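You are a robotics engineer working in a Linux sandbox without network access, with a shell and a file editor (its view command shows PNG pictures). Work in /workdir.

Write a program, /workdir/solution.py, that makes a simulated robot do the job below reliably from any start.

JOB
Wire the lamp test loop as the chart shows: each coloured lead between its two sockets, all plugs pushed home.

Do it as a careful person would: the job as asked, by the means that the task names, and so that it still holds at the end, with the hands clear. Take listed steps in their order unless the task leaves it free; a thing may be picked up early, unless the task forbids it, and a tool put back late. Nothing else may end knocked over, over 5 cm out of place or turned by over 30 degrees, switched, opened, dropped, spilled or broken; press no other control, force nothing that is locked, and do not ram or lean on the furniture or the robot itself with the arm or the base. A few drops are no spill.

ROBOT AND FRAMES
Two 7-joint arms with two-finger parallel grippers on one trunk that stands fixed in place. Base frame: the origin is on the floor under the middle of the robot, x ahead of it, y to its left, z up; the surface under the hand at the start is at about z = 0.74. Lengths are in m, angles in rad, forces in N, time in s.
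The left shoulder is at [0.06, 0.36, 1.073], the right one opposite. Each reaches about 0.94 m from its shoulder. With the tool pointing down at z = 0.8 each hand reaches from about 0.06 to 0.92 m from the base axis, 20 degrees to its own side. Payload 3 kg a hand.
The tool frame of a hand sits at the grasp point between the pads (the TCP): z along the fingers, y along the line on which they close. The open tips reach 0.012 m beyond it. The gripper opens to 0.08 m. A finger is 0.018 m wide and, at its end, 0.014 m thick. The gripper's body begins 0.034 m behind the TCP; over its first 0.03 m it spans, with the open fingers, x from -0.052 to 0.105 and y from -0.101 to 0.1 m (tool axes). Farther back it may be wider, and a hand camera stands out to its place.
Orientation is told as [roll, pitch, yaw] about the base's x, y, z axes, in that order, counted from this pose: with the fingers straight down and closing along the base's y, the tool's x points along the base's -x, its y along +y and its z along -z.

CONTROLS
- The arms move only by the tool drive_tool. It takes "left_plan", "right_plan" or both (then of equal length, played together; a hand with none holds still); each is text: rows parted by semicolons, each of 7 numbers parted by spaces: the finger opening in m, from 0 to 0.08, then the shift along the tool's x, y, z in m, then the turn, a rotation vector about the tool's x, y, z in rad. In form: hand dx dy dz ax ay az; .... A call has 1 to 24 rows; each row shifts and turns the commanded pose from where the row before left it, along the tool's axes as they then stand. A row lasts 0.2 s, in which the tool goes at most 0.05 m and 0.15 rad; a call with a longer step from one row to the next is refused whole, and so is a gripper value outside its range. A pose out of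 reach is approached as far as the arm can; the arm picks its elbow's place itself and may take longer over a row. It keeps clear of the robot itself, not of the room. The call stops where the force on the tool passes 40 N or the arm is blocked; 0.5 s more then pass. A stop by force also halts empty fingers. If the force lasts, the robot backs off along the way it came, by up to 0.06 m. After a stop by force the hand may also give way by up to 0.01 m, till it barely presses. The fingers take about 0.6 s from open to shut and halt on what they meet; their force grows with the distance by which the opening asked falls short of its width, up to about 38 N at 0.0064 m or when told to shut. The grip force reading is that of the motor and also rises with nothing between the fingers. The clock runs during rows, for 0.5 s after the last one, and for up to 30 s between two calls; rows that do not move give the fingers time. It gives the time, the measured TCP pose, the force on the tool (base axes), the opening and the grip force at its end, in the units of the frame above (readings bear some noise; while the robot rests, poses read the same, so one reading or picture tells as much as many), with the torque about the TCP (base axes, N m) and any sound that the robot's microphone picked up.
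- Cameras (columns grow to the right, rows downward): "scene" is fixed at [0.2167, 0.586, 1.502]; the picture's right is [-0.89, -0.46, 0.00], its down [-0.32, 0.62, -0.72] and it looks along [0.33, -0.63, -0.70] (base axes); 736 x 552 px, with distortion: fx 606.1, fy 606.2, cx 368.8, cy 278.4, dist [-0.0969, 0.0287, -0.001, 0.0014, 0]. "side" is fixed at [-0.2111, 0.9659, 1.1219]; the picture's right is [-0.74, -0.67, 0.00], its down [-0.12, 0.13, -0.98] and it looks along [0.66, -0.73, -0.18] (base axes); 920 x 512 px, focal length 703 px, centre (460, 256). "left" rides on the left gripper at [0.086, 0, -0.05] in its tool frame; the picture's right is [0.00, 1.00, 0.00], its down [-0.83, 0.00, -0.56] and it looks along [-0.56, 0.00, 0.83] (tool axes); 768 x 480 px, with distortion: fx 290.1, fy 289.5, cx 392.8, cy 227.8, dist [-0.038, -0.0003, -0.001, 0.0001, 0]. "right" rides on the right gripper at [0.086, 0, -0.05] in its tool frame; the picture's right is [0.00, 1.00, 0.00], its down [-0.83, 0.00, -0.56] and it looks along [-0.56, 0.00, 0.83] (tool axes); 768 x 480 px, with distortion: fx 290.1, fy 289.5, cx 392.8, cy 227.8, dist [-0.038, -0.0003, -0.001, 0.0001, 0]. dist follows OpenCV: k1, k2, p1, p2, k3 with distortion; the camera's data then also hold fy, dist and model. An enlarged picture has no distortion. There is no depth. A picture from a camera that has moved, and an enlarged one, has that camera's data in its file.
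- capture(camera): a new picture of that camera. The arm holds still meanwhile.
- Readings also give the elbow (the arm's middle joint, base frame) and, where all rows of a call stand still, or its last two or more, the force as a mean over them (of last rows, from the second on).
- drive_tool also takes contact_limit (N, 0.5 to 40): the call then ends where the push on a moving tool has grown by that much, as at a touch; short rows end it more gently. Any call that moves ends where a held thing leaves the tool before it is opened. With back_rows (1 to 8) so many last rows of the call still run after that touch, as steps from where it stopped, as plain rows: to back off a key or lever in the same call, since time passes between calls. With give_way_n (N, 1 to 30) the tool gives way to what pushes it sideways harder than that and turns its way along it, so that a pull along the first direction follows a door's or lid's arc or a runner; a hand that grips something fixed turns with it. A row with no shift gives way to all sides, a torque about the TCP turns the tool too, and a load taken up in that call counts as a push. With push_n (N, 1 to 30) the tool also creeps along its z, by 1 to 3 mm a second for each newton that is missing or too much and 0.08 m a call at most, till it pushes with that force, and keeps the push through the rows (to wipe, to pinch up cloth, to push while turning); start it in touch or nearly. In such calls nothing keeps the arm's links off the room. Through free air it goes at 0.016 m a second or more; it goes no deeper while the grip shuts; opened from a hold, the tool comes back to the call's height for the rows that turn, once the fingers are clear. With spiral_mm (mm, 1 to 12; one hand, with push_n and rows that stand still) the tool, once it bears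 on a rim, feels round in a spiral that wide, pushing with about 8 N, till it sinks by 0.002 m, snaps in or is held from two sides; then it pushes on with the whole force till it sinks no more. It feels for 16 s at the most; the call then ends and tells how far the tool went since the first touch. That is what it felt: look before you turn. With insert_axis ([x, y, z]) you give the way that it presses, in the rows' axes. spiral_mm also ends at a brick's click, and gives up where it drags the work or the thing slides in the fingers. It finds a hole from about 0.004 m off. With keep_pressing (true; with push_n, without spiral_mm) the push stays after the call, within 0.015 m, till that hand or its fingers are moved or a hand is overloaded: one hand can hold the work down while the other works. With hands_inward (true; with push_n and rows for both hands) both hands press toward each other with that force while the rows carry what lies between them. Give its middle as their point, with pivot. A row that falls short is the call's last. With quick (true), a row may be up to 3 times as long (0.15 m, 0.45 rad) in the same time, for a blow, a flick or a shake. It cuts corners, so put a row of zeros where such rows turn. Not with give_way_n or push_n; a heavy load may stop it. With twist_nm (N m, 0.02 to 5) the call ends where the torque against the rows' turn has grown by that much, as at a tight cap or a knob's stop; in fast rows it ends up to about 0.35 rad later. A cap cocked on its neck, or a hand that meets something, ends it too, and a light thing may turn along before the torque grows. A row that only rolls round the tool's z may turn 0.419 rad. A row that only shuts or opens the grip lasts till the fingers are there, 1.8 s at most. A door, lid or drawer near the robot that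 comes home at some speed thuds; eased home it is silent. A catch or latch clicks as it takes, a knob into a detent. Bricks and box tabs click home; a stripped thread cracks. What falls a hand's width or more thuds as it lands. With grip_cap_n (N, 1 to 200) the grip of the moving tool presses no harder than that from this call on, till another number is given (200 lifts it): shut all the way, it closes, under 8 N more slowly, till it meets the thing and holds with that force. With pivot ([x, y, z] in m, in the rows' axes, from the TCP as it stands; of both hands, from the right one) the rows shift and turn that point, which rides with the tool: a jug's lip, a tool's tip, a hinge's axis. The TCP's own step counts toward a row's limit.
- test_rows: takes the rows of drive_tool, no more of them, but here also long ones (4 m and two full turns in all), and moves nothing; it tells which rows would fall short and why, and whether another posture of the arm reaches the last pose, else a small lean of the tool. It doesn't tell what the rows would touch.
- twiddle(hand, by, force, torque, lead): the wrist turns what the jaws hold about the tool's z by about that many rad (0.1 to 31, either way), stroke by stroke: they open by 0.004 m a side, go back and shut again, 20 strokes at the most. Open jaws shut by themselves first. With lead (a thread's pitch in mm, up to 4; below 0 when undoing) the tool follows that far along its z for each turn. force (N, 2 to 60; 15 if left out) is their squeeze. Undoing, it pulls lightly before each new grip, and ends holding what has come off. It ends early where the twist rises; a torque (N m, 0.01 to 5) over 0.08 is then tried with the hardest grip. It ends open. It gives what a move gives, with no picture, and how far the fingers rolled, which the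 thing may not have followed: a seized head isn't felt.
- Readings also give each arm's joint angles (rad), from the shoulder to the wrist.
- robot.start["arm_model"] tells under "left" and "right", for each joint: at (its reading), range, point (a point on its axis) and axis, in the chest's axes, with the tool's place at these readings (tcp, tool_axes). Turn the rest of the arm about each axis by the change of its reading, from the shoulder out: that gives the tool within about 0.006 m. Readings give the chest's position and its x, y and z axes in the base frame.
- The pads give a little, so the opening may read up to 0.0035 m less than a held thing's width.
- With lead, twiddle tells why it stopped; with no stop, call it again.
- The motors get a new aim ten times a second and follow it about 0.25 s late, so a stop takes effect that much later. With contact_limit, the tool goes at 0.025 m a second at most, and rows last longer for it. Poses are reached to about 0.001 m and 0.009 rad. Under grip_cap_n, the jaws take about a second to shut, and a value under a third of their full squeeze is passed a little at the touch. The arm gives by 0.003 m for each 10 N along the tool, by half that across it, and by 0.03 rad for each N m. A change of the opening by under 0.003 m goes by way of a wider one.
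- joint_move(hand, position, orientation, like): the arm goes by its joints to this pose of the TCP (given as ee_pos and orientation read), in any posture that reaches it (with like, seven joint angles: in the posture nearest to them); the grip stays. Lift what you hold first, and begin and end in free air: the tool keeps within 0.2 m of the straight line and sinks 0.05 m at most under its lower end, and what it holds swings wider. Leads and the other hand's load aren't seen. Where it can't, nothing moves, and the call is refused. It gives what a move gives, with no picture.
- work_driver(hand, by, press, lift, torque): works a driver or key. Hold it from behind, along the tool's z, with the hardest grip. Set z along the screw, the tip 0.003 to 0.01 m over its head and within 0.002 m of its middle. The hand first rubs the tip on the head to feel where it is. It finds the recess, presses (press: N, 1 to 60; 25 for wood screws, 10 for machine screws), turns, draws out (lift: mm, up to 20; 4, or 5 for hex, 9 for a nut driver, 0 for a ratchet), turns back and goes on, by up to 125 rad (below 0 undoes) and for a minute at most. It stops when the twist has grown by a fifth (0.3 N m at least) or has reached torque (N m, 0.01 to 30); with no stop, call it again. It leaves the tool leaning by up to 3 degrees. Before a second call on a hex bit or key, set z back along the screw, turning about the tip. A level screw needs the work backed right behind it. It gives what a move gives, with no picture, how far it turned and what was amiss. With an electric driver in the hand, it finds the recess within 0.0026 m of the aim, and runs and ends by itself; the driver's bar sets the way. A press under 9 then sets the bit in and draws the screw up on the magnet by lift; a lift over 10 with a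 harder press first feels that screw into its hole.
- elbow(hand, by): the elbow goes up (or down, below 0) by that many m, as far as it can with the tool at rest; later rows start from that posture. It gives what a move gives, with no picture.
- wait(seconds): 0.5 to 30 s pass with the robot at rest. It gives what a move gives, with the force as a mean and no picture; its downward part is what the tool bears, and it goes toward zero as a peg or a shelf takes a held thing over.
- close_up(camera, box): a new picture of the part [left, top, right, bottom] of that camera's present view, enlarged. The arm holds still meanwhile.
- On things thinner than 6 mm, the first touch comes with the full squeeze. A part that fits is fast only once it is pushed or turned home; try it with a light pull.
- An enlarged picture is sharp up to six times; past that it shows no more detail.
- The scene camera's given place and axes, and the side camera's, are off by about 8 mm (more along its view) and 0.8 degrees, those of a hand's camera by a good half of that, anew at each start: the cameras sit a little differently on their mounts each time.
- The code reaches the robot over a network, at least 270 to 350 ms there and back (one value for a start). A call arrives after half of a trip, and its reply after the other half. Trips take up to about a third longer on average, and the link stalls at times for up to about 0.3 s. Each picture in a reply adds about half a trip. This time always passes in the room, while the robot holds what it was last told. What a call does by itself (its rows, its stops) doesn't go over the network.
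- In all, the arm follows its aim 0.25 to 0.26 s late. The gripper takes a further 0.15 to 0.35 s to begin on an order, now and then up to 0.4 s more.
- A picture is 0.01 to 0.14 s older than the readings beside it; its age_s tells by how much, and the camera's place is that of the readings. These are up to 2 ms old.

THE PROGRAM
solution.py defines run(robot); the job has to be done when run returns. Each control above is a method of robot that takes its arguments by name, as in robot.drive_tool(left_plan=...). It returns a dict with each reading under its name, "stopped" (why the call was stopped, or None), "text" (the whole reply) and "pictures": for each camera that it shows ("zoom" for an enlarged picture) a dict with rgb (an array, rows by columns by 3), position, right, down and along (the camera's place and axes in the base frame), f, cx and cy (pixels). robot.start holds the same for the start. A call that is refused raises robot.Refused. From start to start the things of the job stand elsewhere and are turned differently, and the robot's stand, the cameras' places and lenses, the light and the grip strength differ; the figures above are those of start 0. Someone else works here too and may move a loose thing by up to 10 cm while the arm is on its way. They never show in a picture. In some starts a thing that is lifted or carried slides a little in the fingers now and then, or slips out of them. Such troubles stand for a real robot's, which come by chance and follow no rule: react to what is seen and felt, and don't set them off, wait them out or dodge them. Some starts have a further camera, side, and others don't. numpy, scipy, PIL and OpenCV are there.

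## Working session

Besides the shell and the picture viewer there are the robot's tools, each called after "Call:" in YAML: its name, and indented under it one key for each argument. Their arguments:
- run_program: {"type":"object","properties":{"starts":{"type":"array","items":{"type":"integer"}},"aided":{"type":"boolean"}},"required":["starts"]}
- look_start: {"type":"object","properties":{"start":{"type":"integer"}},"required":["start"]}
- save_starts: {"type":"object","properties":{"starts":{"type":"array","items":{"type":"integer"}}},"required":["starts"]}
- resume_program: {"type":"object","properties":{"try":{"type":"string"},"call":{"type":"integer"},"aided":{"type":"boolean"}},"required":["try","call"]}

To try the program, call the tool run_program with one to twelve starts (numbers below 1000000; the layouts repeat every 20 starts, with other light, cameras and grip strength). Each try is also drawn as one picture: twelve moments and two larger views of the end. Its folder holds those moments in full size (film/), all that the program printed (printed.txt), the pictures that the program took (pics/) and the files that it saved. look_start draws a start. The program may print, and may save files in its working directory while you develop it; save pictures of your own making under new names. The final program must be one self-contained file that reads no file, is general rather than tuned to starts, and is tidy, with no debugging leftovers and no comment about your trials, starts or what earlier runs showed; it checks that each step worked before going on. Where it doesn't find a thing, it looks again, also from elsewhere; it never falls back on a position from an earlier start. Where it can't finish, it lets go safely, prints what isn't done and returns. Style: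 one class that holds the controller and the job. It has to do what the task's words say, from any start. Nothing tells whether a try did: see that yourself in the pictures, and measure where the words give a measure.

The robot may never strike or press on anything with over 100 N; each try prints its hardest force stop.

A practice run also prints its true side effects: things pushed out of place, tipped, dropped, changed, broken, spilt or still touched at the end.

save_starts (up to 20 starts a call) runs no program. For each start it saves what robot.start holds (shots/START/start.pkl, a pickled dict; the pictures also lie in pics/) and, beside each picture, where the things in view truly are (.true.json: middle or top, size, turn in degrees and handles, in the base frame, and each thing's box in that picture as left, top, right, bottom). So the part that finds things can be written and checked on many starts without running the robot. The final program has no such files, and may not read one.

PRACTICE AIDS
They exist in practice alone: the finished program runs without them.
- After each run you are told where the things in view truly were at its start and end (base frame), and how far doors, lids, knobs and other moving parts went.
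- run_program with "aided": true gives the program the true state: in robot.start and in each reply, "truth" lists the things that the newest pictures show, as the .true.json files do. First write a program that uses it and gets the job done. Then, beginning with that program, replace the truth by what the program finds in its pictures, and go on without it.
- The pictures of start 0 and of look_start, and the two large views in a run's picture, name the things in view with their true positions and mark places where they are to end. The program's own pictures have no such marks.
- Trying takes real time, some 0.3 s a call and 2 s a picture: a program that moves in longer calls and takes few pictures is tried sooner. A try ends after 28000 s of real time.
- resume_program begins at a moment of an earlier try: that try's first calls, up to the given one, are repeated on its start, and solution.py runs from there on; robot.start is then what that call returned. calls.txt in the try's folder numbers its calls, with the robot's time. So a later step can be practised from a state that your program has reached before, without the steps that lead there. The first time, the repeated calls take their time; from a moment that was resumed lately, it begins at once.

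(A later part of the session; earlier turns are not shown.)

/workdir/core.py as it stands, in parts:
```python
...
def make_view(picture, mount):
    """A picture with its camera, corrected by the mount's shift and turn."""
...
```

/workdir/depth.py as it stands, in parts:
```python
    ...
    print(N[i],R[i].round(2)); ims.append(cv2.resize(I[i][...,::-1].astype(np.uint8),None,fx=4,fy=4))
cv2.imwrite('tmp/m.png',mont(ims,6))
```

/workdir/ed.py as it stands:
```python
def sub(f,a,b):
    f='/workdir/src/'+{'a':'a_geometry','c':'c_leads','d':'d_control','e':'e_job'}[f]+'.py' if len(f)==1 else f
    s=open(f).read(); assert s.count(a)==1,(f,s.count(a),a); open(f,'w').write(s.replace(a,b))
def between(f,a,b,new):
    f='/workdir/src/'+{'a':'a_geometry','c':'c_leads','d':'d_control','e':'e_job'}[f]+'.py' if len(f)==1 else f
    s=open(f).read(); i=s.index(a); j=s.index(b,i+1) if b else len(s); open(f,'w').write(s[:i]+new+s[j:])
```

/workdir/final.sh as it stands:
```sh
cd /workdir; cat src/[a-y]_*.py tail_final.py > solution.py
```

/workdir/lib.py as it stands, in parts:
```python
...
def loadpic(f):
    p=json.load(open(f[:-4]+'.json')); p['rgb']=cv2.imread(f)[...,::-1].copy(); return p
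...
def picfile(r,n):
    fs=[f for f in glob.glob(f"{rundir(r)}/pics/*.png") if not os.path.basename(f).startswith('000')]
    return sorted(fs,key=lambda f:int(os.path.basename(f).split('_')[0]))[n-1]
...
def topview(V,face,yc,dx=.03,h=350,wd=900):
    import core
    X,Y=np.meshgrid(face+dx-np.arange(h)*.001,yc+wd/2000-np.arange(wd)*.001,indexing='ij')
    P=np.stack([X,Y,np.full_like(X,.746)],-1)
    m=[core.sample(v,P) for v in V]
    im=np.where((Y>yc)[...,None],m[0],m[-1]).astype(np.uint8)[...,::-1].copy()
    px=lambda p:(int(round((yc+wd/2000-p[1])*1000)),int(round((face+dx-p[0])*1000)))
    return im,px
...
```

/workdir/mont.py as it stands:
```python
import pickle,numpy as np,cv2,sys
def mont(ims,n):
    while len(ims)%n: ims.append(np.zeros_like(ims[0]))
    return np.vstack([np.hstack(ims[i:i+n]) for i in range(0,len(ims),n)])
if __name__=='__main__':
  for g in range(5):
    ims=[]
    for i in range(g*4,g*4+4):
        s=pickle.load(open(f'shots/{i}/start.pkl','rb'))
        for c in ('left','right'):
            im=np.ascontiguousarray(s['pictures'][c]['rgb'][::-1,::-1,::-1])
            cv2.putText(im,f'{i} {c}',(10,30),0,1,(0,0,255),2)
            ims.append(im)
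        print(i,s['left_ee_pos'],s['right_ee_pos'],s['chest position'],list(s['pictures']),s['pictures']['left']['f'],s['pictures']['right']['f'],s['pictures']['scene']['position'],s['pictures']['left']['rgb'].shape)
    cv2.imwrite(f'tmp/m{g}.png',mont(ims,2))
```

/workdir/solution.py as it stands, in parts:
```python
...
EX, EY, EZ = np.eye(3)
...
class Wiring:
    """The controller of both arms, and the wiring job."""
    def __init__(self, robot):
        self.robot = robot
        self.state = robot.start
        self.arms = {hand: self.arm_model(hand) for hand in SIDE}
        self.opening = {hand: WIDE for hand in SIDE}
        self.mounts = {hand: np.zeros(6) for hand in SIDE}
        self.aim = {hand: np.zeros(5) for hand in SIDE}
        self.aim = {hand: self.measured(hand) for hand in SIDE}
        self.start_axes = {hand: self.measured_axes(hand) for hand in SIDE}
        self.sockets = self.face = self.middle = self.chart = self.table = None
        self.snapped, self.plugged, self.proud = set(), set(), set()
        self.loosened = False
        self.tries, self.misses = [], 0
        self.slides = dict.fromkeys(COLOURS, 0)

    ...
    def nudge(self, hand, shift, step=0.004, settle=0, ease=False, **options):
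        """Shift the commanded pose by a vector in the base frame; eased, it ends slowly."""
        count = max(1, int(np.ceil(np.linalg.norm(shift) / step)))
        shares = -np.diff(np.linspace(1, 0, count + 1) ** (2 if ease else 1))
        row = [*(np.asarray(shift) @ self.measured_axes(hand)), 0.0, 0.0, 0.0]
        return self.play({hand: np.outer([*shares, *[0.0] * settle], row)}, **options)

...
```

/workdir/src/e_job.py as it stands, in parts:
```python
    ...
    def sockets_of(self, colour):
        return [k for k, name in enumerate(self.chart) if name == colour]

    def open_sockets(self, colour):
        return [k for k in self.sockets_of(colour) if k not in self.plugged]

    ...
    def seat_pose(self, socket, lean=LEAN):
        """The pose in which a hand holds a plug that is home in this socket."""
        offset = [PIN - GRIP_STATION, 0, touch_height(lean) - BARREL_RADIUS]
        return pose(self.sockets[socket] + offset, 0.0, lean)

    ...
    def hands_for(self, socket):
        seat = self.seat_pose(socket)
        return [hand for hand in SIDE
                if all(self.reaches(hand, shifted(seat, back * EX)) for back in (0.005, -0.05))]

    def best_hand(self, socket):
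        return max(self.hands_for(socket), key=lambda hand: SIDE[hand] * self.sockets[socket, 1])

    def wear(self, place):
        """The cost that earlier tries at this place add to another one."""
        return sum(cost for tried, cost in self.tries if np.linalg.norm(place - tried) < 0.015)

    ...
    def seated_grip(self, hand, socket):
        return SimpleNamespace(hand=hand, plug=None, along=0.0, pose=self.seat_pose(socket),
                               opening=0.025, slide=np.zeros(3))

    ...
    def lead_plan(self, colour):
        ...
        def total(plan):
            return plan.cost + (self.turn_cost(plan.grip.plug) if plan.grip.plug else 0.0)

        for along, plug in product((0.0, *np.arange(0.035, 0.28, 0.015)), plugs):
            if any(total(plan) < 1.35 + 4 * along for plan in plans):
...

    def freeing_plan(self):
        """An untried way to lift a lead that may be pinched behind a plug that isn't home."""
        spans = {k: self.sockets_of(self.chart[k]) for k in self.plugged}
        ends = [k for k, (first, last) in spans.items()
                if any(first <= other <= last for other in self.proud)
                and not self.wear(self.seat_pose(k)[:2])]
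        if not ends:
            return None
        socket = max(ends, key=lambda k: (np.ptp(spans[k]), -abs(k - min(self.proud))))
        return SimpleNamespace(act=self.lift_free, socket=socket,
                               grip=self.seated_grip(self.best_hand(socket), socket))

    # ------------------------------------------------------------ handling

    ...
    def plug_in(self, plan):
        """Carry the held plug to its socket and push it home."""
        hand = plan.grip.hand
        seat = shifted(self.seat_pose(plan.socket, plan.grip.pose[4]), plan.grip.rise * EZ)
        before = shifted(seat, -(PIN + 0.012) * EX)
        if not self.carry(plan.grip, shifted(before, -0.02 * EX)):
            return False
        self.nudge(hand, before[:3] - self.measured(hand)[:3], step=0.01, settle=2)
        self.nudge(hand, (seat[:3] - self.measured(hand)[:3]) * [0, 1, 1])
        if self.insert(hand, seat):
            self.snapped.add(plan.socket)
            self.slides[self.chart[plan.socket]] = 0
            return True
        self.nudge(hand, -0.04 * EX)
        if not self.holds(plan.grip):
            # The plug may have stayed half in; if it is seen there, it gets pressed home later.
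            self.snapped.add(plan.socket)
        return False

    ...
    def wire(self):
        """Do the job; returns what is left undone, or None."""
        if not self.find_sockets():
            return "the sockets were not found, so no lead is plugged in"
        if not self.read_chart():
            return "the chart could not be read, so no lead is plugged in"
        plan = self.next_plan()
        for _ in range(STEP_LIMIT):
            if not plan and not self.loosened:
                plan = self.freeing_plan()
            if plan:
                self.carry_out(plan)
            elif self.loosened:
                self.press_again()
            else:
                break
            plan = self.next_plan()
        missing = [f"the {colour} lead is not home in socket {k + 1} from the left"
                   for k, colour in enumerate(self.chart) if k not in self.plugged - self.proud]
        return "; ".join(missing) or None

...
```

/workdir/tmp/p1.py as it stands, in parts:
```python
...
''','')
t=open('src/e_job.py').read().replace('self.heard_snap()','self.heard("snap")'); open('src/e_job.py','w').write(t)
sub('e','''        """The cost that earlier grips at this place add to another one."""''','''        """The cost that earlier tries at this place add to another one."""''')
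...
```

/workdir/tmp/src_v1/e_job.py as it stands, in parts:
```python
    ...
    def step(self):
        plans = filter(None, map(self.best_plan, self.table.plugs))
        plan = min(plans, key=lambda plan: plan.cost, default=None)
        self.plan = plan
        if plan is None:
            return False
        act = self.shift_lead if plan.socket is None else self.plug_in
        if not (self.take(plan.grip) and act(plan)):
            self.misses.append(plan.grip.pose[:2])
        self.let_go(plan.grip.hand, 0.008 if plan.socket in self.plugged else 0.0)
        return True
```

```bash
cd /workdir && python3 - <<'E'
import glob
n=m=0
for d in sorted(sum([glob.glob(f'runs/{a:03d}_*') for a in (15,16,17,23,25,28)],[])):
    b=''
    for l in open(d+'/printed.txt'):
        b+=l
        if l.startswith('STEP'):
            if "'contact_limit': 6}" in b:
                n+=1
                if 'MISS' in l: m+=1; print(d,l[:20],'entered' if "'contact_limit': 20}" in b else '')
            b=''
print(n,m)
E
python3 why.py 28 | cut -c1-260; grep -B4 -A3 "passed" runs/028_start100/printed.txt | sed -E "s/ e-?0\.[0-9]+//g; s/ +/ /g" | cut -c1-200
```

```text
runs/016_start44 STEP 7 red l al=0.00 
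runs/016_start52 STEP 9 blue l al=0.0 
runs/017_start59 STEP 4 green r al=0. 
runs/017_start59 STEP 11 red l al=0.0 entered
runs/023_start69 STEP 10 red l al=0.0 
runs/023_start73 STEP 1 yellow r al=0 entered
runs/025_start63 STEP 6 blue r al=0.0 entered
runs/025_start74 STEP 13 red r al=0.0 
runs/028_start100 STEP 10 red r al=0.0 entered
463 9
028_start100 0:y1 1:y6 2:g3 3:g~4 4:g5(spiral) 5:bH22 6:b7(spiral) 7:b~4 8:b4 9:rH22 10:r2(MISS w11.9,spiral) 11:r2(unseen) 12:r~4 13:r~4(F40) 14:R2(pop) 15:r0 PRESS
028_start101 0:g5 1:g3 2:y6(spiral) 3:y1 4:bH17(hook) 5:b4 6:b7 7:rH23 8:rH22(MISS w0.0) 9:rH26 10:r~4 11:r0 12:r2(spiral) PRESS
028_start102 0:g3 1:g5 2:y1 3:y~6 4:R1(pop) 5:y6(spiral) 6:bH20 7:b7(spiral) 8:b~4 9:b4 10:rH24(MISS) 11:r~4(MISS w2.8) 12:r2e 13:R2(pop) 14:r0 PRESS
028_start103 0:y1 1:y6(spiral) 2:g3 3:g5 4:bH20 5:b7 6:b4 7:rH20 8:r2(spiral) 9:r0(MISS w11.7) 10:r0e PRESS
028_start104 0:g5 1:g3 2:y1 3:y6 4:r~8(MISS w2.6,short) 5:r~4 6:r2 7:R2(pop) 8:r~4 9:r0(spiral) 10:bH18 11:b4 12:R4(spiral,pop) 13:b7(spiral) PRESS
028_start105 0:g5 1:g3(spiral) 2:y1 3:y6 4:r~5 5:r2 6:R2(spiral,pop) 7:r0(spiral) 8:bH23(MISS w0.0) 9:bH16(MISS w3.1,hook) 10:bH20 11:bH24 12:b7(spiral) 13:b4 PRESS
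028_start106 0:g5 1:g3 2:y6 3:y1 4:b~4 5:b4 6:b~5(MISS w3.2) 7:b~4 8:b7 9:rH22 10:rH26 11:rH18 12:r2 13:r~0 14:r0 PRESS
028_start107 0:g5 1:g3(spiral) 2:y1 3:y6(spiral) 4:b~4 5:b7 6:b4(spiral) 7:rH23 8:r2e(MISS w18.5) 9:rH24 10:r~4 11:r2 12:r0 PRESS
028_start108 0:g5 1:g3(spiral) 2:y1 3:y~6 4:y~5 5:y6 6:rH26 7:r2 8:r~0 9:r0(spiral) 10:bH17 11:b~4 12:b7 13:b~6 14:b4 PRESS
028_start109 0:y1 1:y6 2:g3 3:g~4 4:g5 5:rH20 6:r2(spiral) 7:r~6 8:r0 9:bH23 10:b7e(MISS w23.9) 11:bH20 12:b7e(spiral) 13:b~5 14:b4 PRESS
 #289 pic71 left
 again [0. 0.]
 #290 drive t=798.1 l [0.5664, 0.1442, 0.7718] o[ 0 -15 14] F[0.1, -0.4, -0.4] w0.0169 {'contact_limit': 8} 
 #291 drive t=800.4 l [0.5697, 0.147, 0.7543] o[ 0 -15 14] F[-0.4, -0.3, 2.4] w0.017 {'contact_limit': 4} 
 #292 drive t=801.8 l [0.5697, 0.1479, 0.7543] o[ 0 -15 14] F[0.1, 0.4, -0.1] w0.0027 STOP r1: the force on the tool passed its limit at 40 N 
 #293 drive t=803.0 l [0.5697, 0.1478, 0.7545] o[ 0 -15 14] F[0.2, 0.9, -0.6] w0.0027 
 #294 drive t=807.1 l [0.5428, 0.1293, 0.7584] o[ 0 -15 10] F[-0.2, 0.6, 0.1] w0.0027 {'contact_limit': 4} 
 #295 drive t=808.8 l [0.5429, 0.1293, 0.7585] o[ 0 -15 10] F[0.6, 0.2, 0.0] w0.0167 
```

```bash
cd /workdir && python3 - <<'E'
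from ed import *
s=open('src/e_job.py').read()
a=s.index("    def freeing_plan"); b=s.index("    # ------------------------------------------------------------ handling")
s=s[:a]+'''    def freeing_plan(self, hindered):
        """An untried way to lift a finished lead that may lie in the way at these sockets."""
        spans = {k: self.sockets_of(colour) for k, colour in enumerate(self.chart)
                 if not self.open_sockets(colour) and not self.wear(self.seat_pose(k)[:2])}
        ends = [(last - first, -abs(k - other), k) for k, (first, last) in spans.items()
                for other in hindered if first <= other <= last]
        if not ends:
            return None
        socket = max(ends)[-1]
        return SimpleNamespace(act=self.lift_free, socket=socket,
                               grip=self.seated_grip(self.best_hand(socket), socket))

'''+s[b:]
open('src/e_job.py','w').write(s)
sub('e','''            if not plan and not self.loosened:
                plan = self.freeing_plan()
''','')
sub('e','''                break
        return plan
''','''                break
        if plan is None:
            return None if self.loosened else self.freeing_plan(self.proud)
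        if plan.act == self.plug_in and self.failed_sockets.count(plan.socket) > 1:
            self.failed_sockets.remove(plan.socket)
            return self.freeing_plan([plan.socket]) or plan
        return plan
''')
sub('e','''        self.nudge(hand, -0.04 * EX)
''','''        self.failed_sockets.append(plan.socket)
        self.nudge(hand, -0.04 * EX)
''')
sub('d','''        self.tries, self.misses = [], 0
''','''        self.tries, self.failed_sockets, self.misses = [], [], 0
''')
E
awk 'length>100' src/*.py; bash final.sh; python3 -m pyflakes solution.py 2>&1 | head; python3 -c "import solution"; grep -n -E "print|open\(|pickle|truth|#" solution.py | grep -v -- "-----"; wc solution.py; sed -n '/def next_plan/,$p' solution.py
python3 - <<'E'
import pickle,glob
from solution import *
# every socket has a hand at every layout
for d in sorted(glob.glob('runs/01[567]_*')+glob.glob('runs/02[358]_*')):
    D=pickle.load(open(d+'/log.pkl','rb'))
    if 'start' not in D: continue
    w=Wiring(SimpleNamespace(start=D['start'])); w.sockets=D['sockets']
    if not all(w.hands_for(k) for k in range(8)): print('no hand',d)
print('ok')
E
cp -r src tmp/src_v7
```

```text
python3.13: No module named pyflakes
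29:# How high a seated plug's cable runs over the table, by distance from the boxes.
34:# A plug's outline: distances behind the pin's tip, and the radius there.
48:# Places on the side of a finger that the camera sees: out from the pad's face, and along the tool.
52:# The corners of a hand's body, wrist and camera in its tool frame.
1153:        # The pin is partly in but jams: let the hole straighten the plug, and grip it anew.
1175:            # The plug may have stayed half in; if it is seen there, it gets pressed home later.
1344:        print(f"Not done: {undone}." if undone else "The loop is wired as the chart shows.")
 1348  7627 66187 solution.py
    def next_plan(self):
        """Look the table over, again from elsewhere if a plug isn't seen, and choose a step."""
        seated = self.plugged
        lookouts = [(0.0, 0.235), (0.08, 0.27), (-0.06, 0.25)]
        for aside, height in np.roll(lookouts, -(self.misses // 2), 0):
            self.survey(aside, height)
            plan = self.best_plan()
            all_seen = len(self.plugged) + len(self.table.plugs) == SOCKET_COUNT
            if seated <= self.plugged and (all_seen or (plan and plan.grip.plug)):
                break
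        if plan is None:
            return None if self.loosened else self.freeing_plan(self.proud)
        if plan.act == self.plug_in and self.failed_sockets.count(plan.socket) > 1:
            self.failed_sockets.remove(plan.socket)
            return self.freeing_plan([plan.socket]) or plan
        return plan

    def carry_out(self, plan):
        grip, hand = plan.grip, plan.grip.hand
        taken = self.take(grip)
        worked = taken and plan.act(plan)
        self.tries.append((grip.pose[:2], 0.3 if worked else 0.7))
        self.misses = 0 if worked else self.misses + 1
        self.loosened = True
        if not worked:
            self.put_down(hand, grip)
        self.let_go(hand)
        if taken:
            self.shed(hand)

    def press_again(self):
        """Push every seated plug home once more, as work on the others may have tugged at it."""
        self.loosened = False
        for socket in sorted(self.plugged):
            hand = self.best_hand(socket)
            grip = self.seated_grip(hand, socket)
            if self.take(grip):
                self.push_home(hand, grip.pose)
            self.let_go(hand)
            self.shed(hand)

    def wire(self):
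        """Do the job; returns what is left undone, or None."""
        if not self.find_sockets():
            return "the sockets were not found, so no lead is plugged in"
        if not self.read_chart():
            return "the chart could not be read, so no lead is plugged in"
        plan = self.next_plan()
        for _ in range(STEP_LIMIT):
            if plan:
                self.carry_out(plan)
            elif self.loosened:
                self.press_again()
            else:
                break
            plan = self.next_plan()
        missing = [f"the {colour} lead is not home in socket {k + 1} from the left"
                   for k, colour in enumerate(self.chart) if k not in self.plugged - self.proud]
        return "; ".join(missing) or None

    def run(self):
        try:
            undone = self.wire()
        except self.robot.Refused as refusal:
            count = SOCKET_COUNT - len(self.snapped)
            undone = f"{count} plugs are not in, as a call was refused: {refusal}"
        for hand in SIDE:
            self.put_down(hand)
            self.let_go(hand)
            self.park(hand)
        print(f"Not done: {undone}." if undone else "The loop is wired as the chart shows.")


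def run(robot):
    Wiring(robot).run()
ok
```

```bash
cd /workdir && python3 - <<'E'
from ed import *
sub('e','''        """An untried way to lift a finished lead that may lie in the way at these sockets."""''',
'''        """A way to lift a finished lead that may be in the way at these sockets; each end once."""''')
sub('e','''not self.wear(self.seat_pose(k)[:2])}''','''k not in self.lifted}''')
sub('e','''        socket = max(ends)[-1]
''','''        socket = max(ends)[-1]
        self.lifted.add(socket)
''')
sub('d','''        self.snapped, self.plugged, self.proud = set(), set(), set()
''','''        # Sockets whose plug was heard to snap, is seen in place, stands short, or was lifted.
        self.snapped, self.plugged, self.proud, self.lifted = set(), set(), set(), set()
''')
E
awk 'length>100' src/*.py; bash final.sh; rm -rf tmp/src_v7; cp -r src tmp/src_v7
python3 - <<'E'
import pickle
from solution import *
D=pickle.load(open('runs/028_start101/log.pkl','rb'))
w=Wiring(SimpleNamespace(start=D['start'])); w.sockets=D['sockets']; w.chart=['red','yellow','red','green','blue','green','yellow','blue']; w.plugged=set(range(8))
print(w.freeing_plan(set()),[getattr(w.freeing_plan({2}),'socket',None) for _ in range(6)])
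E
md5sum solution.py
```

```text
None [1, 6, 2, 0, None, None]
c80b9158fe5fc648ef7e86b817d8261c  solution.py
```

Call:
run_program:
  starts: [110,111,112,113,114,115,116,117,118,119,120,121]

```text
start 110: the program ran to its end; ended at 1181 s after 409 calls; force stops 0; side effects: none; picture: runs/031_start110/film.png
truly, at the start (base frame, m): red test lead middle [0.713, -0.272, 0.743]; red banana plug middle [0.713, -0.116, 0.746], turned 85.0 degrees; red banana plug middle [0.757, -0.122, 0.746], turned 64.0 degrees; yellow test lead middle [0.556, 0.226, 0.742]; yellow banana plug middle [0.564, 0.069, 0.746], turned 155.0 degrees; yellow banana plug middle [0.607, 0.078, 0.746], turned 123.0 degrees; blue test lead middle [0.731, 0.255, 0.743]; blue banana plug middle [0.721, 0.107, 0.746], turned 89.0 degrees; blue banana plug middle [0.765, 0.1, 0.746], turned 89.0 degrees; green test lead middle [0.607, -0.199, 0.743]; green banana plug middle [0.61, -0.043, 0.746], turned 83.0 degrees; green banana plug middle [0.654, -0.05, 0.746], turned 57.0 degrees; brown bulb holder middle [0.64, 0.395, 0.765], turned 90.0 degrees
truly, at the end (base frame, m): red test lead middle [0.643, 0.126, 0.761]; red banana plug middle [0.776, 0.192, 0.782], turned -120.0 degrees; red banana plug middle [0.776, 0.044, 0.782], turned 97.0 degrees; yellow test lead middle [0.666, -0.058, 0.758]; yellow banana plug middle [0.776, -0.252, 0.782], turned 118.0 degrees; yellow banana plug middle [0.776, 0.132, 0.782], turned 135.0 degrees; blue test lead middle [0.716, -0.27, 0.761]; blue banana plug middle [0.776, -0.312, 0.782], turned 117.0 degrees; blue banana plug middle [0.776, -0.104, 0.782], turned -3.0 degrees; green test lead middle [0.638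, -0.092, 0.755]; green banana plug middle [0.776, -0.164, 0.782], turned -10.0 degrees; green banana plug middle [0.776, -0.016, 0.782], turned 75.0 degrees; brown bulb holder middle [0.64, 0.395, 0.765], turned 90.0 degrees; black bulb holder middle [0.64, 0.465, 0.765], turned 90.0 degrees; cream bulb holder middle [0.64, 0.535, 0.765], turned 90.0 degrees
The loop is wired as the chart shows.

start 111: the program ran to its end; ended at 1294 s after 452 calls; force stops 0; side effects: none; picture: runs/031_start111/film.png
truly, at the start (base frame, m): red test lead middle [0.648, -0.249, 0.743]; red banana plug middle [0.628, -0.084, 0.746], turned 92.0 degrees; red banana plug middle [0.669, -0.109, 0.746], turned 88.0 degrees; yellow test lead middle [0.544, 0.261, 0.743]; yellow banana plug middle [0.523, 0.106, 0.746], turned 111.0 degrees; yellow banana plug middle [0.567, 0.107, 0.746], turned 90.0 degrees; blue test lead middle [0.652, 0.189, 0.743]; blue banana plug middle [0.609, 0.039, 0.746], turned 83.0 degrees; blue banana plug middle [0.652, 0.033, 0.746], turned 72.0 degrees; green test lead middle [0.683, -0.321, 0.743]; green banana plug middle [0.645, -0.166, 0.746], turned 160.0 degrees; green banana plug middle [0.692, -0.169, 0.746], turned -174.0 degrees; brown bulb holder middle [0.59, 0.395, 0.765], turned 90.0 degrees; opal round bulb middle [0.73, 0.384, 0.783], turned 90.0 degrees
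truly, at the end (base frame, m): red test lead middle [0.598, 0.128, 0.759]; red banana plug middle [0.726, 0.192, 0.782], turned 127.0 degrees; red banana plug middle [0.726, 0.044, 0.782], turned -62.0 degrees; yellow test lead middle [0.643, -0.06, 0.76]; yellow banana plug middle [0.726, 0.132, 0.782], turned 68.0 degrees; yellow banana plug middle [0.726, -0.252, 0.782], turned -134.0 degrees; blue test lead middle [0.619, -0.213, 0.759]; blue banana plug middle [0.726, -0.104, 0.782], turned 108.0 degrees; blue banana plug middle [0.726, -0.312, 0.782], turned 90.0 degrees; green test lead middle [0.59, -0.086, 0.763]; green banana plug middle [0.726, -0.016, 0.782], turned 39.0 degrees; green banana plug middle [0.726, -0.164, 0.782], turned -90.0 degrees; brown bulb holder middle [0.59, 0.395, 0.765], turned 90.0 degrees; black bulb holder middle [0.59, 0.465, 0.765], turned 90.0 degrees; cream bulb holder middle [0.59, 0.535, 0.765], turned 90.0 degrees; opal round bulb middle [0.73, 0.384, 0.783], turned 90.0 degrees
The loop is wired as the chart shows.

start 112: the program ran to its end; ended at 1361 s after 464 calls; force stops 0; side effects: none; picture: runs/031_start112/film.png
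truly, at the start (base frame, m): red test lead middle [0.68, -0.328, 0.743]; red banana plug middle [0.626, -0.182, 0.746], turned 106.0 degrees; red banana plug middle [0.669, -0.172, 0.746], turned 85.0 degrees; yellow test lead middle [0.63, 0.055, 0.745]; yellow banana plug middle [0.634, -0.084, 0.746], turned 118.0 degrees; yellow banana plug middle [0.676, -0.097, 0.746], turned 20.0 degrees; blue test lead middle [0.628, 0.146, 0.743]; blue banana plug middle [0.601, -0.007, 0.746], turned 78.0 degrees; blue banana plug middle [0.645, -0.009, 0.746], turned 36.0 degrees; green test lead middle [0.551, -0.223, 0.743]; green banana plug middle [0.511, -0.072, 0.746], turned 99.0 degrees; green banana plug middle [0.555, -0.067, 0.746], turned 73.0 degrees; brown bulb holder middle [0.59, 0.395, 0.765], turned 90.0 degrees; opal round bulb middle [0.73, 0.384, 0.783], turned 90.0 degrees; black bulb holder middle [0.59, 0.465, 0.765], turned 90.0 degrees; amber round bulb middle [0.73, 0.456, 0.783], turned 90.0 degrees
truly, at the end (base frame, m): red test lead middle [0.595, 0.142, 0.76]; red banana plug middle [0.726, 0.192, 0.782], turned 91.0 degrees; red banana plug middle [0.726, 0.044, 0.782], turned -156.0 degrees; yellow test lead middle [0.637, -0.084, 0.765]; yellow banana plug middle [0.726, 0.132, 0.782], turned -173.0 degrees; yellow banana plug middle [0.726, -0.252, 0.782], turned 147.0 degrees; blue test lead middle [0.585, -0.227, 0.762]; blue banana plug middle [0.726, -0.312, 0.782], turned 90.0 degrees; blue banana plug middle [0.726, -0.104, 0.782], turned 159.0 degrees; green test lead middle [0.588, -0.09, 0.755]; green banana plug middle [0.726, -0.164, 0.782], turned 26.0 degrees; green banana plug middle [0.726, -0.016, 0.782],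 turned 41.0 degrees; brown bulb holder middle [0.59, 0.395, 0.765], turned 90.0 degrees; black bulb holder middle [0.59, 0.465, 0.765], turned 90.0 degrees; cream bulb holder middle [0.59, 0.535, 0.765], turned 90.0 degrees; opal round bulb middle [0.73, 0.384, 0.783], turned 90.0 degrees
The loop is wired as the chart shows.

start 113: the program ran to its end; ended at 1255 s after 435 calls; force stops 0; side effects: none; picture: runs/031_start113/film.png
truly, at the start (base frame, m): red test lead middle [0.448, -0.224, 0.743]; red banana plug middle [0.524, -0.088, 0.746], turned 60.0 degrees; red banana plug middle [0.559, -0.115, 0.746], turned 33.0 degrees; yellow test lead middle [0.404, 0.205, 0.742]; yellow banana plug middle [0.42, 0.049, 0.746], turned 169.0 degrees; yellow banana plug middle [0.463, 0.06, 0.746], turned 166.0 degrees; blue test lead middle [0.589, 0.262, 0.743]; blue banana plug middle [0.56, 0.109, 0.746], turned 88.0 degrees; blue banana plug middle [0.604, 0.107, 0.746], turned 77.0 degrees; green test lead middle [0.484, -0.108, 0.743]; green banana plug middle [0.553, 0.031, 0.746], turned 41.0 degrees; green banana plug middle [0.589, 0.005, 0.746], turned 46.0 degrees; brown bulb holder middle [0.49, 0.445, 0.765], turned 90.0 degrees; opal round bulb middle [0.63, 0.434, 0.783], turned 90.0 degrees; black bulb holder middle [0.49, 0.515, 0.765], turned 90.0 degrees; amber round bulb middle [0.63, 0.506, 0.783], turned 90.0 degrees
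truly, at the end (base frame, m): red test lead middle [0.478, 0.153, 0.763]; red banana plug middle [0.626, 0.242, 0.782], turned 9.0 degrees; red banana plug middle [0.626, 0.094, 0.782], turned 96.0 degrees; yellow test lead middle [0.543, -0.009, 0.76]; yellow banana plug middle [0.626, 0.182, 0.782], turned 130.0 degrees; yellow banana plug middle [0.626, -0.202, 0.782], turned 126.0 degrees; blue test lead middle [0.519, -0.162, 0.763]; blue banana plug middle [0.626, -0.262, 0.782], turned -90.0 degrees; blue banana plug middle [0.626, -0.054, 0.782], turned 90.0 degrees; green test lead middle [0.519, 0.031, 0.768]; green banana plug middle [0.626, 0.034, 0.782], turned 74.0 degrees; green banana plug middle [0.626, -0.114, 0.782], turned 81.0 degrees; brown bulb holder middle [0.49, 0.445, 0.765], turned 90.0 degrees; black bulb holder middle [0.49, 0.515, 0.765], turned 90.0 degrees; opal round bulb middle [0.63, 0.434, 0.783], turned 90.0 degrees; cream bulb holder middle [0.49, 0.585, 0.765], turned 90.0 degrees
The loop is wired as the chart shows.

start 114: the program ran to its end; ended at 972 s after 343 calls; force stops 0; side effects: none; picture: runs/031_start114/film.png
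truly, at the start (base frame, m): red test lead middle [0.597, -0.31, 0.743]; red banana plug middle [0.607, -0.155, 0.746], turned 82.0 degrees; red banana plug middle [0.65, -0.164, 0.746], turned 60.0 degrees; yellow test lead middle [0.542, 0.158, 0.744]; yellow banana plug middle [0.487, 0.006, 0.746], turned 144.0 degrees; yellow banana plug middle [0.517, 0.012, 0.746], turned 146.0 degrees; blue test lead middle [0.596, 0.159, 0.743]; blue banana plug middle [0.576, 0.007, 0.746], turned 61.0 degrees; blue banana plug middle [0.617, 0.004, 0.746], turned 85.0 degrees; green test lead middle [0.467, -0.244, 0.742]; green banana plug middle [0.504, -0.092, 0.746], turned 23.0 degrees; green banana plug middle [0.545, -0.109, 0.746], turned 17.0 degrees; opal round bulb middle [0.68, 0.384, 0.783], turned 90.0 degrees; brown bulb holder middle [0.54, 0.395, 0.765], turned 90.0 degrees; amber round bulb middle [0.68, 0.456, 0.783], turned 90.0 degrees; black bulb holder middle [0.54, 0.465, 0.765], turned 90.0 degrees
truly, at the end (base frame, m): red test lead middle [0.528, 0.117, 0.755]; red banana plug middle [0.676, 0.192, 0.782], turned -71.0 degrees; red banana plug middle [0.676, 0.044, 0.782], turned -59.0 degrees; yellow test lead middle [0.583, -0.058, 0.765]; yellow banana plug middle [0.676, 0.132, 0.782], turned 141.0 degrees; yellow banana plug middle [0.676, -0.252, 0.782], turned -143.0 degrees; blue test lead middle [0.535, -0.186, 0.762]; blue banana plug middle [0.676, -0.312, 0.782], turned -90.0 degrees; blue banana plug middle [0.676, -0.104, 0.782], turned -91.0 degrees; green test lead middle [0.539, -0.088, 0.757]; green banana plug middle [0.676, -0.016, 0.782], turned 39.0 degrees; green banana plug middle [0.676, -0.164, 0.782], turned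 52.0 degrees; brown bulb holder middle [0.54, 0.395, 0.765], turned 90.0 degrees; black bulb holder middle [0.54, 0.465, 0.765], turned 90.0 degrees; cream bulb holder middle [0.54, 0.535, 0.765], turned 90.0 degrees; opal round bulb middle [0.68, 0.384, 0.783], turned 90.0 degrees
The loop is wired as the chart shows.

start 115: the program ran to its end; ended at 1239 s after 413 calls; force stops 0; side effects: none; picture: runs/031_start115/film.png
truly, at the start (base frame, m): red test lead middle [0.574, -0.227, 0.743]; red banana plug middle [0.614, -0.078, 0.746], turned -31.0 degrees; red banana plug middle [0.657, -0.092, 0.746], turned 69.0 degrees; yellow test lead middle [0.538, 0.231, 0.743]; yellow banana plug middle [0.489, 0.075, 0.746], turned 124.0 degrees; yellow banana plug middle [0.518, 0.088, 0.746], turned 72.0 degrees; blue test lead middle [0.579, 0.16, 0.743]; blue banana plug middle [0.573, 0.009, 0.746], turned 24.0 degrees; blue banana plug middle [0.617, 0.005, 0.746], turned 77.0 degrees; green test lead middle [0.525, -0.182, 0.743]; green banana plug middle [0.495, -0.027, 0.746], turned 137.0 degrees; green banana plug middle [0.539, -0.028, 0.746], turned 159.0 degrees; opal round bulb middle [0.68, 0.434, 0.783], turned 90.0 degrees; brown bulb holder middle [0.54, 0.445, 0.765], turned 90.0 degrees; amber round bulb middle [0.68, 0.506, 0.783], turned 90.0 degrees; black bulb holder middle [0.54, 0.515, 0.765], turned 90.0 degrees
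truly, at the end (base frame, m): red test lead middle [0.55, 0.179, 0.76]; red banana plug middle [0.676, 0.094, 0.782], turned -90.0 degrees; red banana plug middle [0.676, 0.242, 0.782], turned -90.0 degrees; yellow test lead middle [0.592, -0.013, 0.757]; yellow banana plug middle [0.676, 0.182, 0.782], turned 114.0 degrees; yellow banana plug middle [0.676, -0.202, 0.782], turned -99.0 degrees; blue test lead middle [0.536, -0.157, 0.761]; blue banana plug middle [0.676, -0.262, 0.782], turned -133.0 degrees; blue banana plug middle [0.676, -0.054, 0.782], turned 90.0 degrees; green test lead middle [0.591, -0.038, 0.765]; green banana plug middle [0.676, -0.114, 0.782], turned 53.0 degrees; green banana plug middle [0.676, 0.034, 0.782], turned 44.0 degrees; brown bulb holder middle [0.54, 0.445, 0.765], turned 90.0 degrees; black bulb holder middle [0.54, 0.515, 0.765], turned 90.0 degrees; cream bulb holder middle [0.54, 0.585, 0.765], turned 90.0 degrees; opal round bulb middle [0.68, 0.434, 0.783], turned 90.0 degrees
The loop is wired as the chart shows.

start 116: the program ran to its end; ended at 1281 s after 433 calls; force stops 0; side effects: none; picture: runs/031_start116/film.png
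truly, at the start (base frame, m): red test lead middle [0.649, -0.308, 0.743]; red banana plug middle [0.624, -0.154, 0.746], turned 94.0 degrees; red banana plug middle [0.668, -0.154, 0.746], turned 73.0 degrees; yellow test lead middle [0.53, 0.15, 0.744]; yellow banana plug middle [0.478, 0.012, 0.746], turned 167.0 degrees; yellow banana plug middle [0.519, -0.013, 0.746], turned 156.0 degrees; blue test lead middle [0.591, 0.13, 0.743]; blue banana plug middle [0.616, -0.024, 0.746], turned 79.0 degrees; blue banana plug middle [0.66, -0.011, 0.746], turned 98.0 degrees; green test lead middle [0.449, -0.257, 0.742]; green banana plug middle [0.486, -0.105, 0.746], turned -16.0 degrees; green banana plug middle [0.527, -0.122, 0.746], turned -13.0 degrees; opal round bulb middle [0.68, 0.384, 0.783], turned 90.0 degrees; brown bulb holder middle [0.54, 0.395, 0.765], turned 90.0 degrees; amber round bulb middle [0.68, 0.456, 0.783], turned 90.0 degrees; black bulb holder middle [0.54, 0.465, 0.765], turned 90.0 degrees
truly, at the end (base frame, m): red test lead middle [0.622, 0.113, 0.774]; red banana plug middle [0.676, 0.192, 0.782], turned -90.0 degrees; red banana plug middle [0.676, 0.044, 0.782], turned -89.0 degrees; yellow test lead middle [0.593, -0.061, 0.757]; yellow banana plug middle [0.676, 0.132, 0.782], turned -153.0 degrees; yellow banana plug middle [0.676, -0.252, 0.782], turned 150.0 degrees; blue test lead middle [0.639, -0.171, 0.782]; blue banana plug middle [0.676, -0.312, 0.782], turned -90.0 degrees; blue banana plug middle [0.676, -0.104, 0.782], turned -90.0 degrees; green test lead middle [0.527, -0.094, 0.758]; green banana plug middle [0.676, -0.016, 0.782], turned -53.0 degrees; green banana plug middle [0.676, -0.164, 0.782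], turned 20.0 degrees; brown bulb holder middle [0.54, 0.395, 0.765], turned 90.0 degrees; black bulb holder middle [0.54, 0.465, 0.765], turned 90.0 degrees; cream bulb holder middle [0.54, 0.535, 0.765], turned 90.0 degrees; opal round bulb middle [0.68, 0.384, 0.783], turned 90.0 degrees
The loop is wired as the chart shows.

start 117: the program ran to its end; ended at 1117 s after 401 calls; force stops 0; side effects: none; picture: runs/031_start117/film.png
truly, at the start (base frame, m): red test lead middle [0.558, -0.303, 0.743]; red banana plug middle [0.548, -0.148, 0.746], turned 89.0 degrees; red banana plug middle [0.592, -0.151, 0.746], turned 67.0 degrees; yellow test lead middle [0.453, 0.155, 0.743]; yellow banana plug middle [0.408, 0.006, 0.746], turned 103.0 degrees; yellow banana plug middle [0.452, -0.001, 0.746], turned 82.0 degrees; blue test lead middle [0.574, 0.094, 0.743]; blue banana plug middle [0.514, -0.043, 0.746], turned 70.0 degrees; blue banana plug middle [0.553, -0.064, 0.746], turned 69.0 degrees; green test lead middle [0.467, -0.373, 0.743]; green banana plug middle [0.453, -0.217, 0.746], turned 90.0 degrees; green banana plug middle [0.497, -0.22, 0.746], turned 63.0 degrees; opal round bulb middle [0.63, 0.384, 0.783], turned 90.0 degrees; brown bulb holder middle [0.49, 0.395, 0.765], turned 90.0 degrees; wiring chart middle [0.878, -0.095, 0.873], turned -84.0 degrees; amber round bulb middle [0.63, 0.456, 0.783], turned 90.0 degrees
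truly, at the end (base frame, m): red test lead middle [0.494, 0.098, 0.768]; red banana plug middle [0.626, 0.044, 0.782], turned 90.0 degrees; red banana plug middle [0.626, 0.192, 0.782], turned 39.0 degrees; yellow test lead middle [0.565, -0.091, 0.764]; yellow banana plug middle [0.626, 0.132, 0.782], turned 103.0 degrees; yellow banana plug middle [0.626, -0.252, 0.782], turned 119.0 degrees; blue test lead middle [0.569, -0.198, 0.762]; blue banana plug middle [0.626, -0.104, 0.782], turned 92.0 degrees; blue banana plug middle [0.626, -0.312, 0.782], turned 90.0 degrees; green test lead middle [0.48, -0.099, 0.769]; green banana plug middle [0.626, -0.016, 0.782], turned 69.0 degrees; green banana plug middle [0.626, -0.164, 0.782], turned 89.0 degrees; brown bulb holder middle [0.49, 0.395, 0.765], turned 90.0 degrees; black bulb holder middle [0.49, 0.465, 0.765], turned 90.0 degrees; cream bulb holder middle [0.49, 0.535, 0.765], turned 90.0 degrees; opal round bulb middle [0.63, 0.384, 0.783], turned 90.0 degrees
The loop is wired as the chart shows.

start 118: the program ran to its end; ended at 1020 s after 374 calls; force stops 0; side effects: none; picture: runs/031_start118/film.png
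truly, at the start (base frame, m): red test lead middle [0.426, -0.204, 0.743]; red banana plug middle [0.488, -0.061, 0.746], turned 58.0 degrees; red banana plug middle [0.525, -0.084, 0.746], turned 30.0 degrees; yellow test lead middle [0.37, 0.315, 0.743]; yellow banana plug middle [0.396, 0.161, 0.746], turned 142.0 degrees; yellow banana plug middle [0.438, 0.174, 0.746], turned 111.0 degrees; blue test lead middle [0.502, 0.306, 0.743]; blue banana plug middle [0.485, 0.154, 0.746], turned 96.0 degrees; blue banana plug middle [0.528, 0.15, 0.746], turned 88.0 degrees; green test lead middle [0.518, -0.103, 0.744]; green banana plug middle [0.435, 0.025, 0.746], turned 105.0 degrees; green banana plug middle [0.474, 0.047, 0.746], turned 129.0 degrees; opal round bulb middle [0.58, 0.434, 0.783], turned 90.0 degrees; amber round bulb middle [0.58, 0.506, 0.783], turned 90.0 degrees; wiring chart middle [0.841, -0.056, 0.873], turned -87.0 degrees; bulb rack middle [0.58, 0.506, 0.753], turned -90.0 degrees
truly, at the end (base frame, m): red test lead middle [0.438, 0.166, 0.758]; red banana plug middle [0.576, 0.094, 0.782], turned -91.0 degrees; red banana plug middle [0.576, 0.242, 0.782], turned -77.0 degrees; yellow test lead middle [0.491, -0.019, 0.765]; yellow banana plug middle [0.576, 0.182, 0.782], turned 98.0 degrees; yellow banana plug middle [0.576, -0.202, 0.782], turned 162.0 degrees; blue test lead middle [0.446, -0.157, 0.76]; blue banana plug middle [0.576, -0.054, 0.782], turned 94.0 degrees; blue banana plug middle [0.576, -0.262, 0.782], turned 95.0 degrees; green test lead middle [0.456, -0.07, 0.756]; green banana plug middle [0.576, -0.114, 0.782], turned -87.0 degrees; green banana plug middle [0.576, 0.034, 0.782], turned -84.0 degrees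; brown bulb holder middle [0.44, 0.445, 0.765], turned 90.0 degrees; opal round bulb middle [0.58, 0.434, 0.783], turned 90.0 degrees; black bulb holder middle [0.44, 0.515, 0.765], turned 90.0 degrees; amber round bulb middle [0.58, 0.506, 0.783], turned 90.0 degrees
The loop is wired as the chart shows.

start 119: the program ran to its end; ended at 2012 s after 684 calls; force stops 0; side effects: none; picture: runs/031_start119/film.png
truly, at the start (base frame, m): red test lead middle [0.632, -0.228, 0.743]; red banana plug middle [0.623, -0.073, 0.746], turned 89.0 degrees; red banana plug middle [0.667, -0.076, 0.746], turned 67.0 degrees; yellow test lead middle [0.575, 0.209, 0.743]; yellow banana plug middle [0.518, 0.063, 0.746], turned 98.0 degrees; yellow banana plug middle [0.56, 0.053, 0.746], turned 76.0 degrees; blue test lead middle [0.683, 0.308, 0.743]; blue banana plug middle [0.651, 0.167, 0.746], turned 65.0 degrees; blue banana plug middle [0.692, 0.15, 0.746], turned 78.0 degrees; green test lead middle [0.512, -0.262, 0.743]; green banana plug middle [0.515, -0.106, 0.746], turned 82.0 degrees; green banana plug middle [0.558, -0.113, 0.746], turned 55.0 degrees; brown bulb holder middle [0.59, 0.445, 0.765], turned 90.0 degrees; opal round bulb middle [0.73, 0.434, 0.783], turned 90.0 degrees; black bulb holder middle [0.59, 0.515, 0.765], turned 90.0 degrees; amber round bulb middle [0.73, 0.506, 0.783], turned 90.0 degrees
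truly, at the end (base frame, m): red test lead middle [0.581, 0.173, 0.77]; red banana plug middle [0.726, 0.242, 0.782], turned -8.0 degrees; red banana plug middle [0.726, 0.094, 0.782], turned 150.0 degrees; yellow test lead middle [0.641, -0.013, 0.754]; yellow banana plug middle [0.726, 0.182, 0.782], turned 125.0 degrees; yellow banana plug middle [0.726, -0.202, 0.782], turned 144.0 degrees; blue test lead middle [0.658, -0.105, 0.789]; blue banana plug middle [0.726, -0.054, 0.782], turned 82.0 degrees; blue banana plug middle [0.726, -0.262, 0.782], turned -102.0 degrees; green test lead middle [0.577, -0.037, 0.76]; green banana plug middle [0.726, 0.034, 0.782], turned 41.0 degrees; green banana plug middle [0.726, -0.114, 0.782], turned -11.0 degrees; brown bulb holder middle [0.59, 0.445, 0.765], turned 90.0 degrees; black bulb holder middle [0.59, 0.515, 0.765], turned 90.0 degrees; cream bulb holder middle [0.59, 0.585, 0.765], turned 90.0 degrees; opal round bulb middle [0.73, 0.434, 0.783], turned 90.0 degrees
The loop is wired as the chart shows.

start 120: the program ran to its end; ended at 1171 s after 409 calls; force stops 0; side effects: none; picture: runs/031_start120/film.png
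truly, at the start (base frame, m): red test lead middle [0.531, -0.246, 0.743]; red banana plug middle [0.526, -0.091, 0.746], turned 87.0 degrees; red banana plug middle [0.57, -0.096, 0.746], turned 66.0 degrees; yellow test lead middle [0.455, 0.226, 0.743]; yellow banana plug middle [0.414, 0.075, 0.746], turned 104.0 degrees; yellow banana plug middle [0.457, 0.069, 0.746], turned 83.0 degrees; blue test lead middle [0.557, 0.155, 0.743]; blue banana plug middle [0.55, -0.001, 0.746], turned 96.0 degrees; blue banana plug middle [0.594, 0.004, 0.746], turned 85.0 degrees; green test lead middle [0.397, -0.233, 0.742]; green banana plug middle [0.411, -0.078, 0.746], turned -5.0 degrees; green banana plug middle [0.454, -0.088, 0.746], turned 2.0 degrees; wiring chart middle [0.861, 0.111, 0.873], turned -93.0 degrees; opal round bulb middle [0.63, 0.434, 0.783], turned 90.0 degrees; brown bulb holder middle [0.49, 0.445, 0.765], turned 90.0 degrees; amber round bulb middle [0.63, 0.506, 0.783], turned 90.0 degrees
truly, at the end (base frame, m): red test lead middle [0.486, 0.131, 0.758]; red banana plug middle [0.626, 0.242, 0.782], turned -69.0 degrees; red banana plug middle [0.626, 0.094, 0.782], turned -91.0 degrees; yellow test lead middle [0.54, -0.016, 0.755]; yellow banana plug middle [0.626, 0.182, 0.782], turned -75.0 degrees; yellow banana plug middle [0.626, -0.202, 0.782], turned -45.0 degrees; blue test lead middle [0.496, -0.161, 0.76]; blue banana plug middle [0.626, -0.054, 0.782], turned 48.0 degrees; blue banana plug middle [0.626, -0.262, 0.782], turned -163.0 degrees; green test lead middle [0.48, -0.017, 0.757]; green banana plug middle [0.626, 0.034, 0.782], turned -74.0 degrees; green banana plug middle [0.626, -0.114, 0.782], turned 72.0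 degrees; brown bulb holder middle [0.49, 0.445, 0.765], turned 90.0 degrees; black bulb holder middle [0.49, 0.515, 0.765], turned 90.0 degrees; opal round bulb middle [0.63, 0.434, 0.783], turned 90.0 degrees; cream bulb holder middle [0.49, 0.585, 0.765], turned 90.0 degrees
The loop is wired as the chart shows.

start 121: the program ran to its end; ended at 1084 s after 391 calls; force stops 0; side effects: none; picture: runs/031_start121/film.png
truly, at the start (base frame, m): red test lead middle [0.615, -0.21, 0.743]; red banana plug middle [0.605, -0.055, 0.746], turned 89.0 degrees; red banana plug middle [0.649, -0.058, 0.746], turned 68.0 degrees; yellow test lead middle [0.514, 0.277, 0.743]; yellow banana plug middle [0.491, 0.123, 0.746], turned 111.0 degrees; yellow banana plug middle [0.535, 0.122, 0.746], turned 90.0 degrees; blue test lead middle [0.643, 0.267, 0.743]; blue banana plug middle [0.615, 0.122, 0.746], turned 80.0 degrees; blue banana plug middle [0.657, 0.109, 0.746], turned 81.0 degrees; green test lead middle [0.544, -0.126, 0.743]; green banana plug middle [0.496, 0.023, 0.746], turned 102.0 degrees; green banana plug middle [0.54, 0.03, 0.746], turned 76.0 degrees; opal round bulb middle [0.68, 0.434, 0.783], turned 90.0 degrees; brown bulb holder middle [0.54, 0.445, 0.765], turned 90.0 degrees; amber round bulb middle [0.68, 0.506, 0.783], turned 90.0 degrees; black bulb holder middle [0.54, 0.515, 0.765], turned 90.0 degrees
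truly, at the end (base frame, m): red test lead middle [0.576, 0.129, 0.76]; red banana plug middle [0.676, 0.242, 0.782], turned -90.0 degrees; red banana plug middle [0.676, 0.094, 0.782], turned 90.0 degrees; yellow test lead middle [0.598, -0.021, 0.76]; yellow banana plug middle [0.676, -0.202, 0.782], turned 5.0 degrees; yellow banana plug middle [0.676, 0.182, 0.782], turned 92.0 degrees; blue test lead middle [0.558, -0.181, 0.764]; blue banana plug middle [0.676, -0.262, 0.782], turned 95.0 degrees; blue banana plug middle [0.676, -0.054, 0.782], turned 153.0 degrees; green test lead middle [0.542, -0.03, 0.755]; green banana plug middle [0.676, -0.114, 0.782], turned 51.0 degrees; green banana plug middle [0.676, 0.034, 0.782], turned -64.0 degrees; brown bulb holder middle [0.54, 0.445, 0.765], turned 90.0 degrees; black bulb holder middle [0.54, 0.515, 0.765], turned 90.0 degrees; cream bulb holder middle [0.54, 0.585, 0.765], turned 90.0 degrees; opal round bulb middle [0.68, 0.434, 0.783], turned 90.0 degrees
The loop is wired as the chart shows.
```

```bash
cd /workdir; ls runs/031_start119; tail -3 runs/031_start119/calls.txt; for d in runs/031_*; do echo -n "${d:14}:$(grep -c close_up $d/calls.txt) "; done; echo; python3 - <<'E'
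from core import *
from lib import *
d='runs/031_start119'
fs=sorted([f for f in glob.glob(d+'/pics/*.png') if not os.path.basename(f).startswith('000')],key=lambda f:int(os.path.basename(f).split('_')[0]))
num=lambda f:int(os.path.basename(f).split('_')[0])
ims=[]
for a,b in zip(fs,fs[1:]):
    if 'left' in a and 'right' in b and num(b)==num(a)+1 and num(a)>36:
        V=[make_view(loadpic(f),np.zeros(6)) for f in (a,b)]
        im,_=topview(V,.735,-.01,dx=.04,h=340,wd=860); im=cv2.resize(im,None,fx=.45,fy=.45,interpolation=cv2.INTER_AREA)
        cv2.putText(im,f'{len(ims)} #{num(a)}',(5,im.shape[0]-6),0,.45,(255,255,255),1); ims.append(im)
print(len(ims)); cv2.imwrite('tmp/m.png',mont(ims,4))
E
```

```text
calls.txt
film
film.png
pics
printed.txt
solution.py
682 2005.1 s capture
683 2008.9 s joint_move
684 2012.0 s joint_move
110:13 111:14 112:18 113:20 114:11 115:14 116:16 117:16 118:15 119:22 120:16 121:13 
32
```

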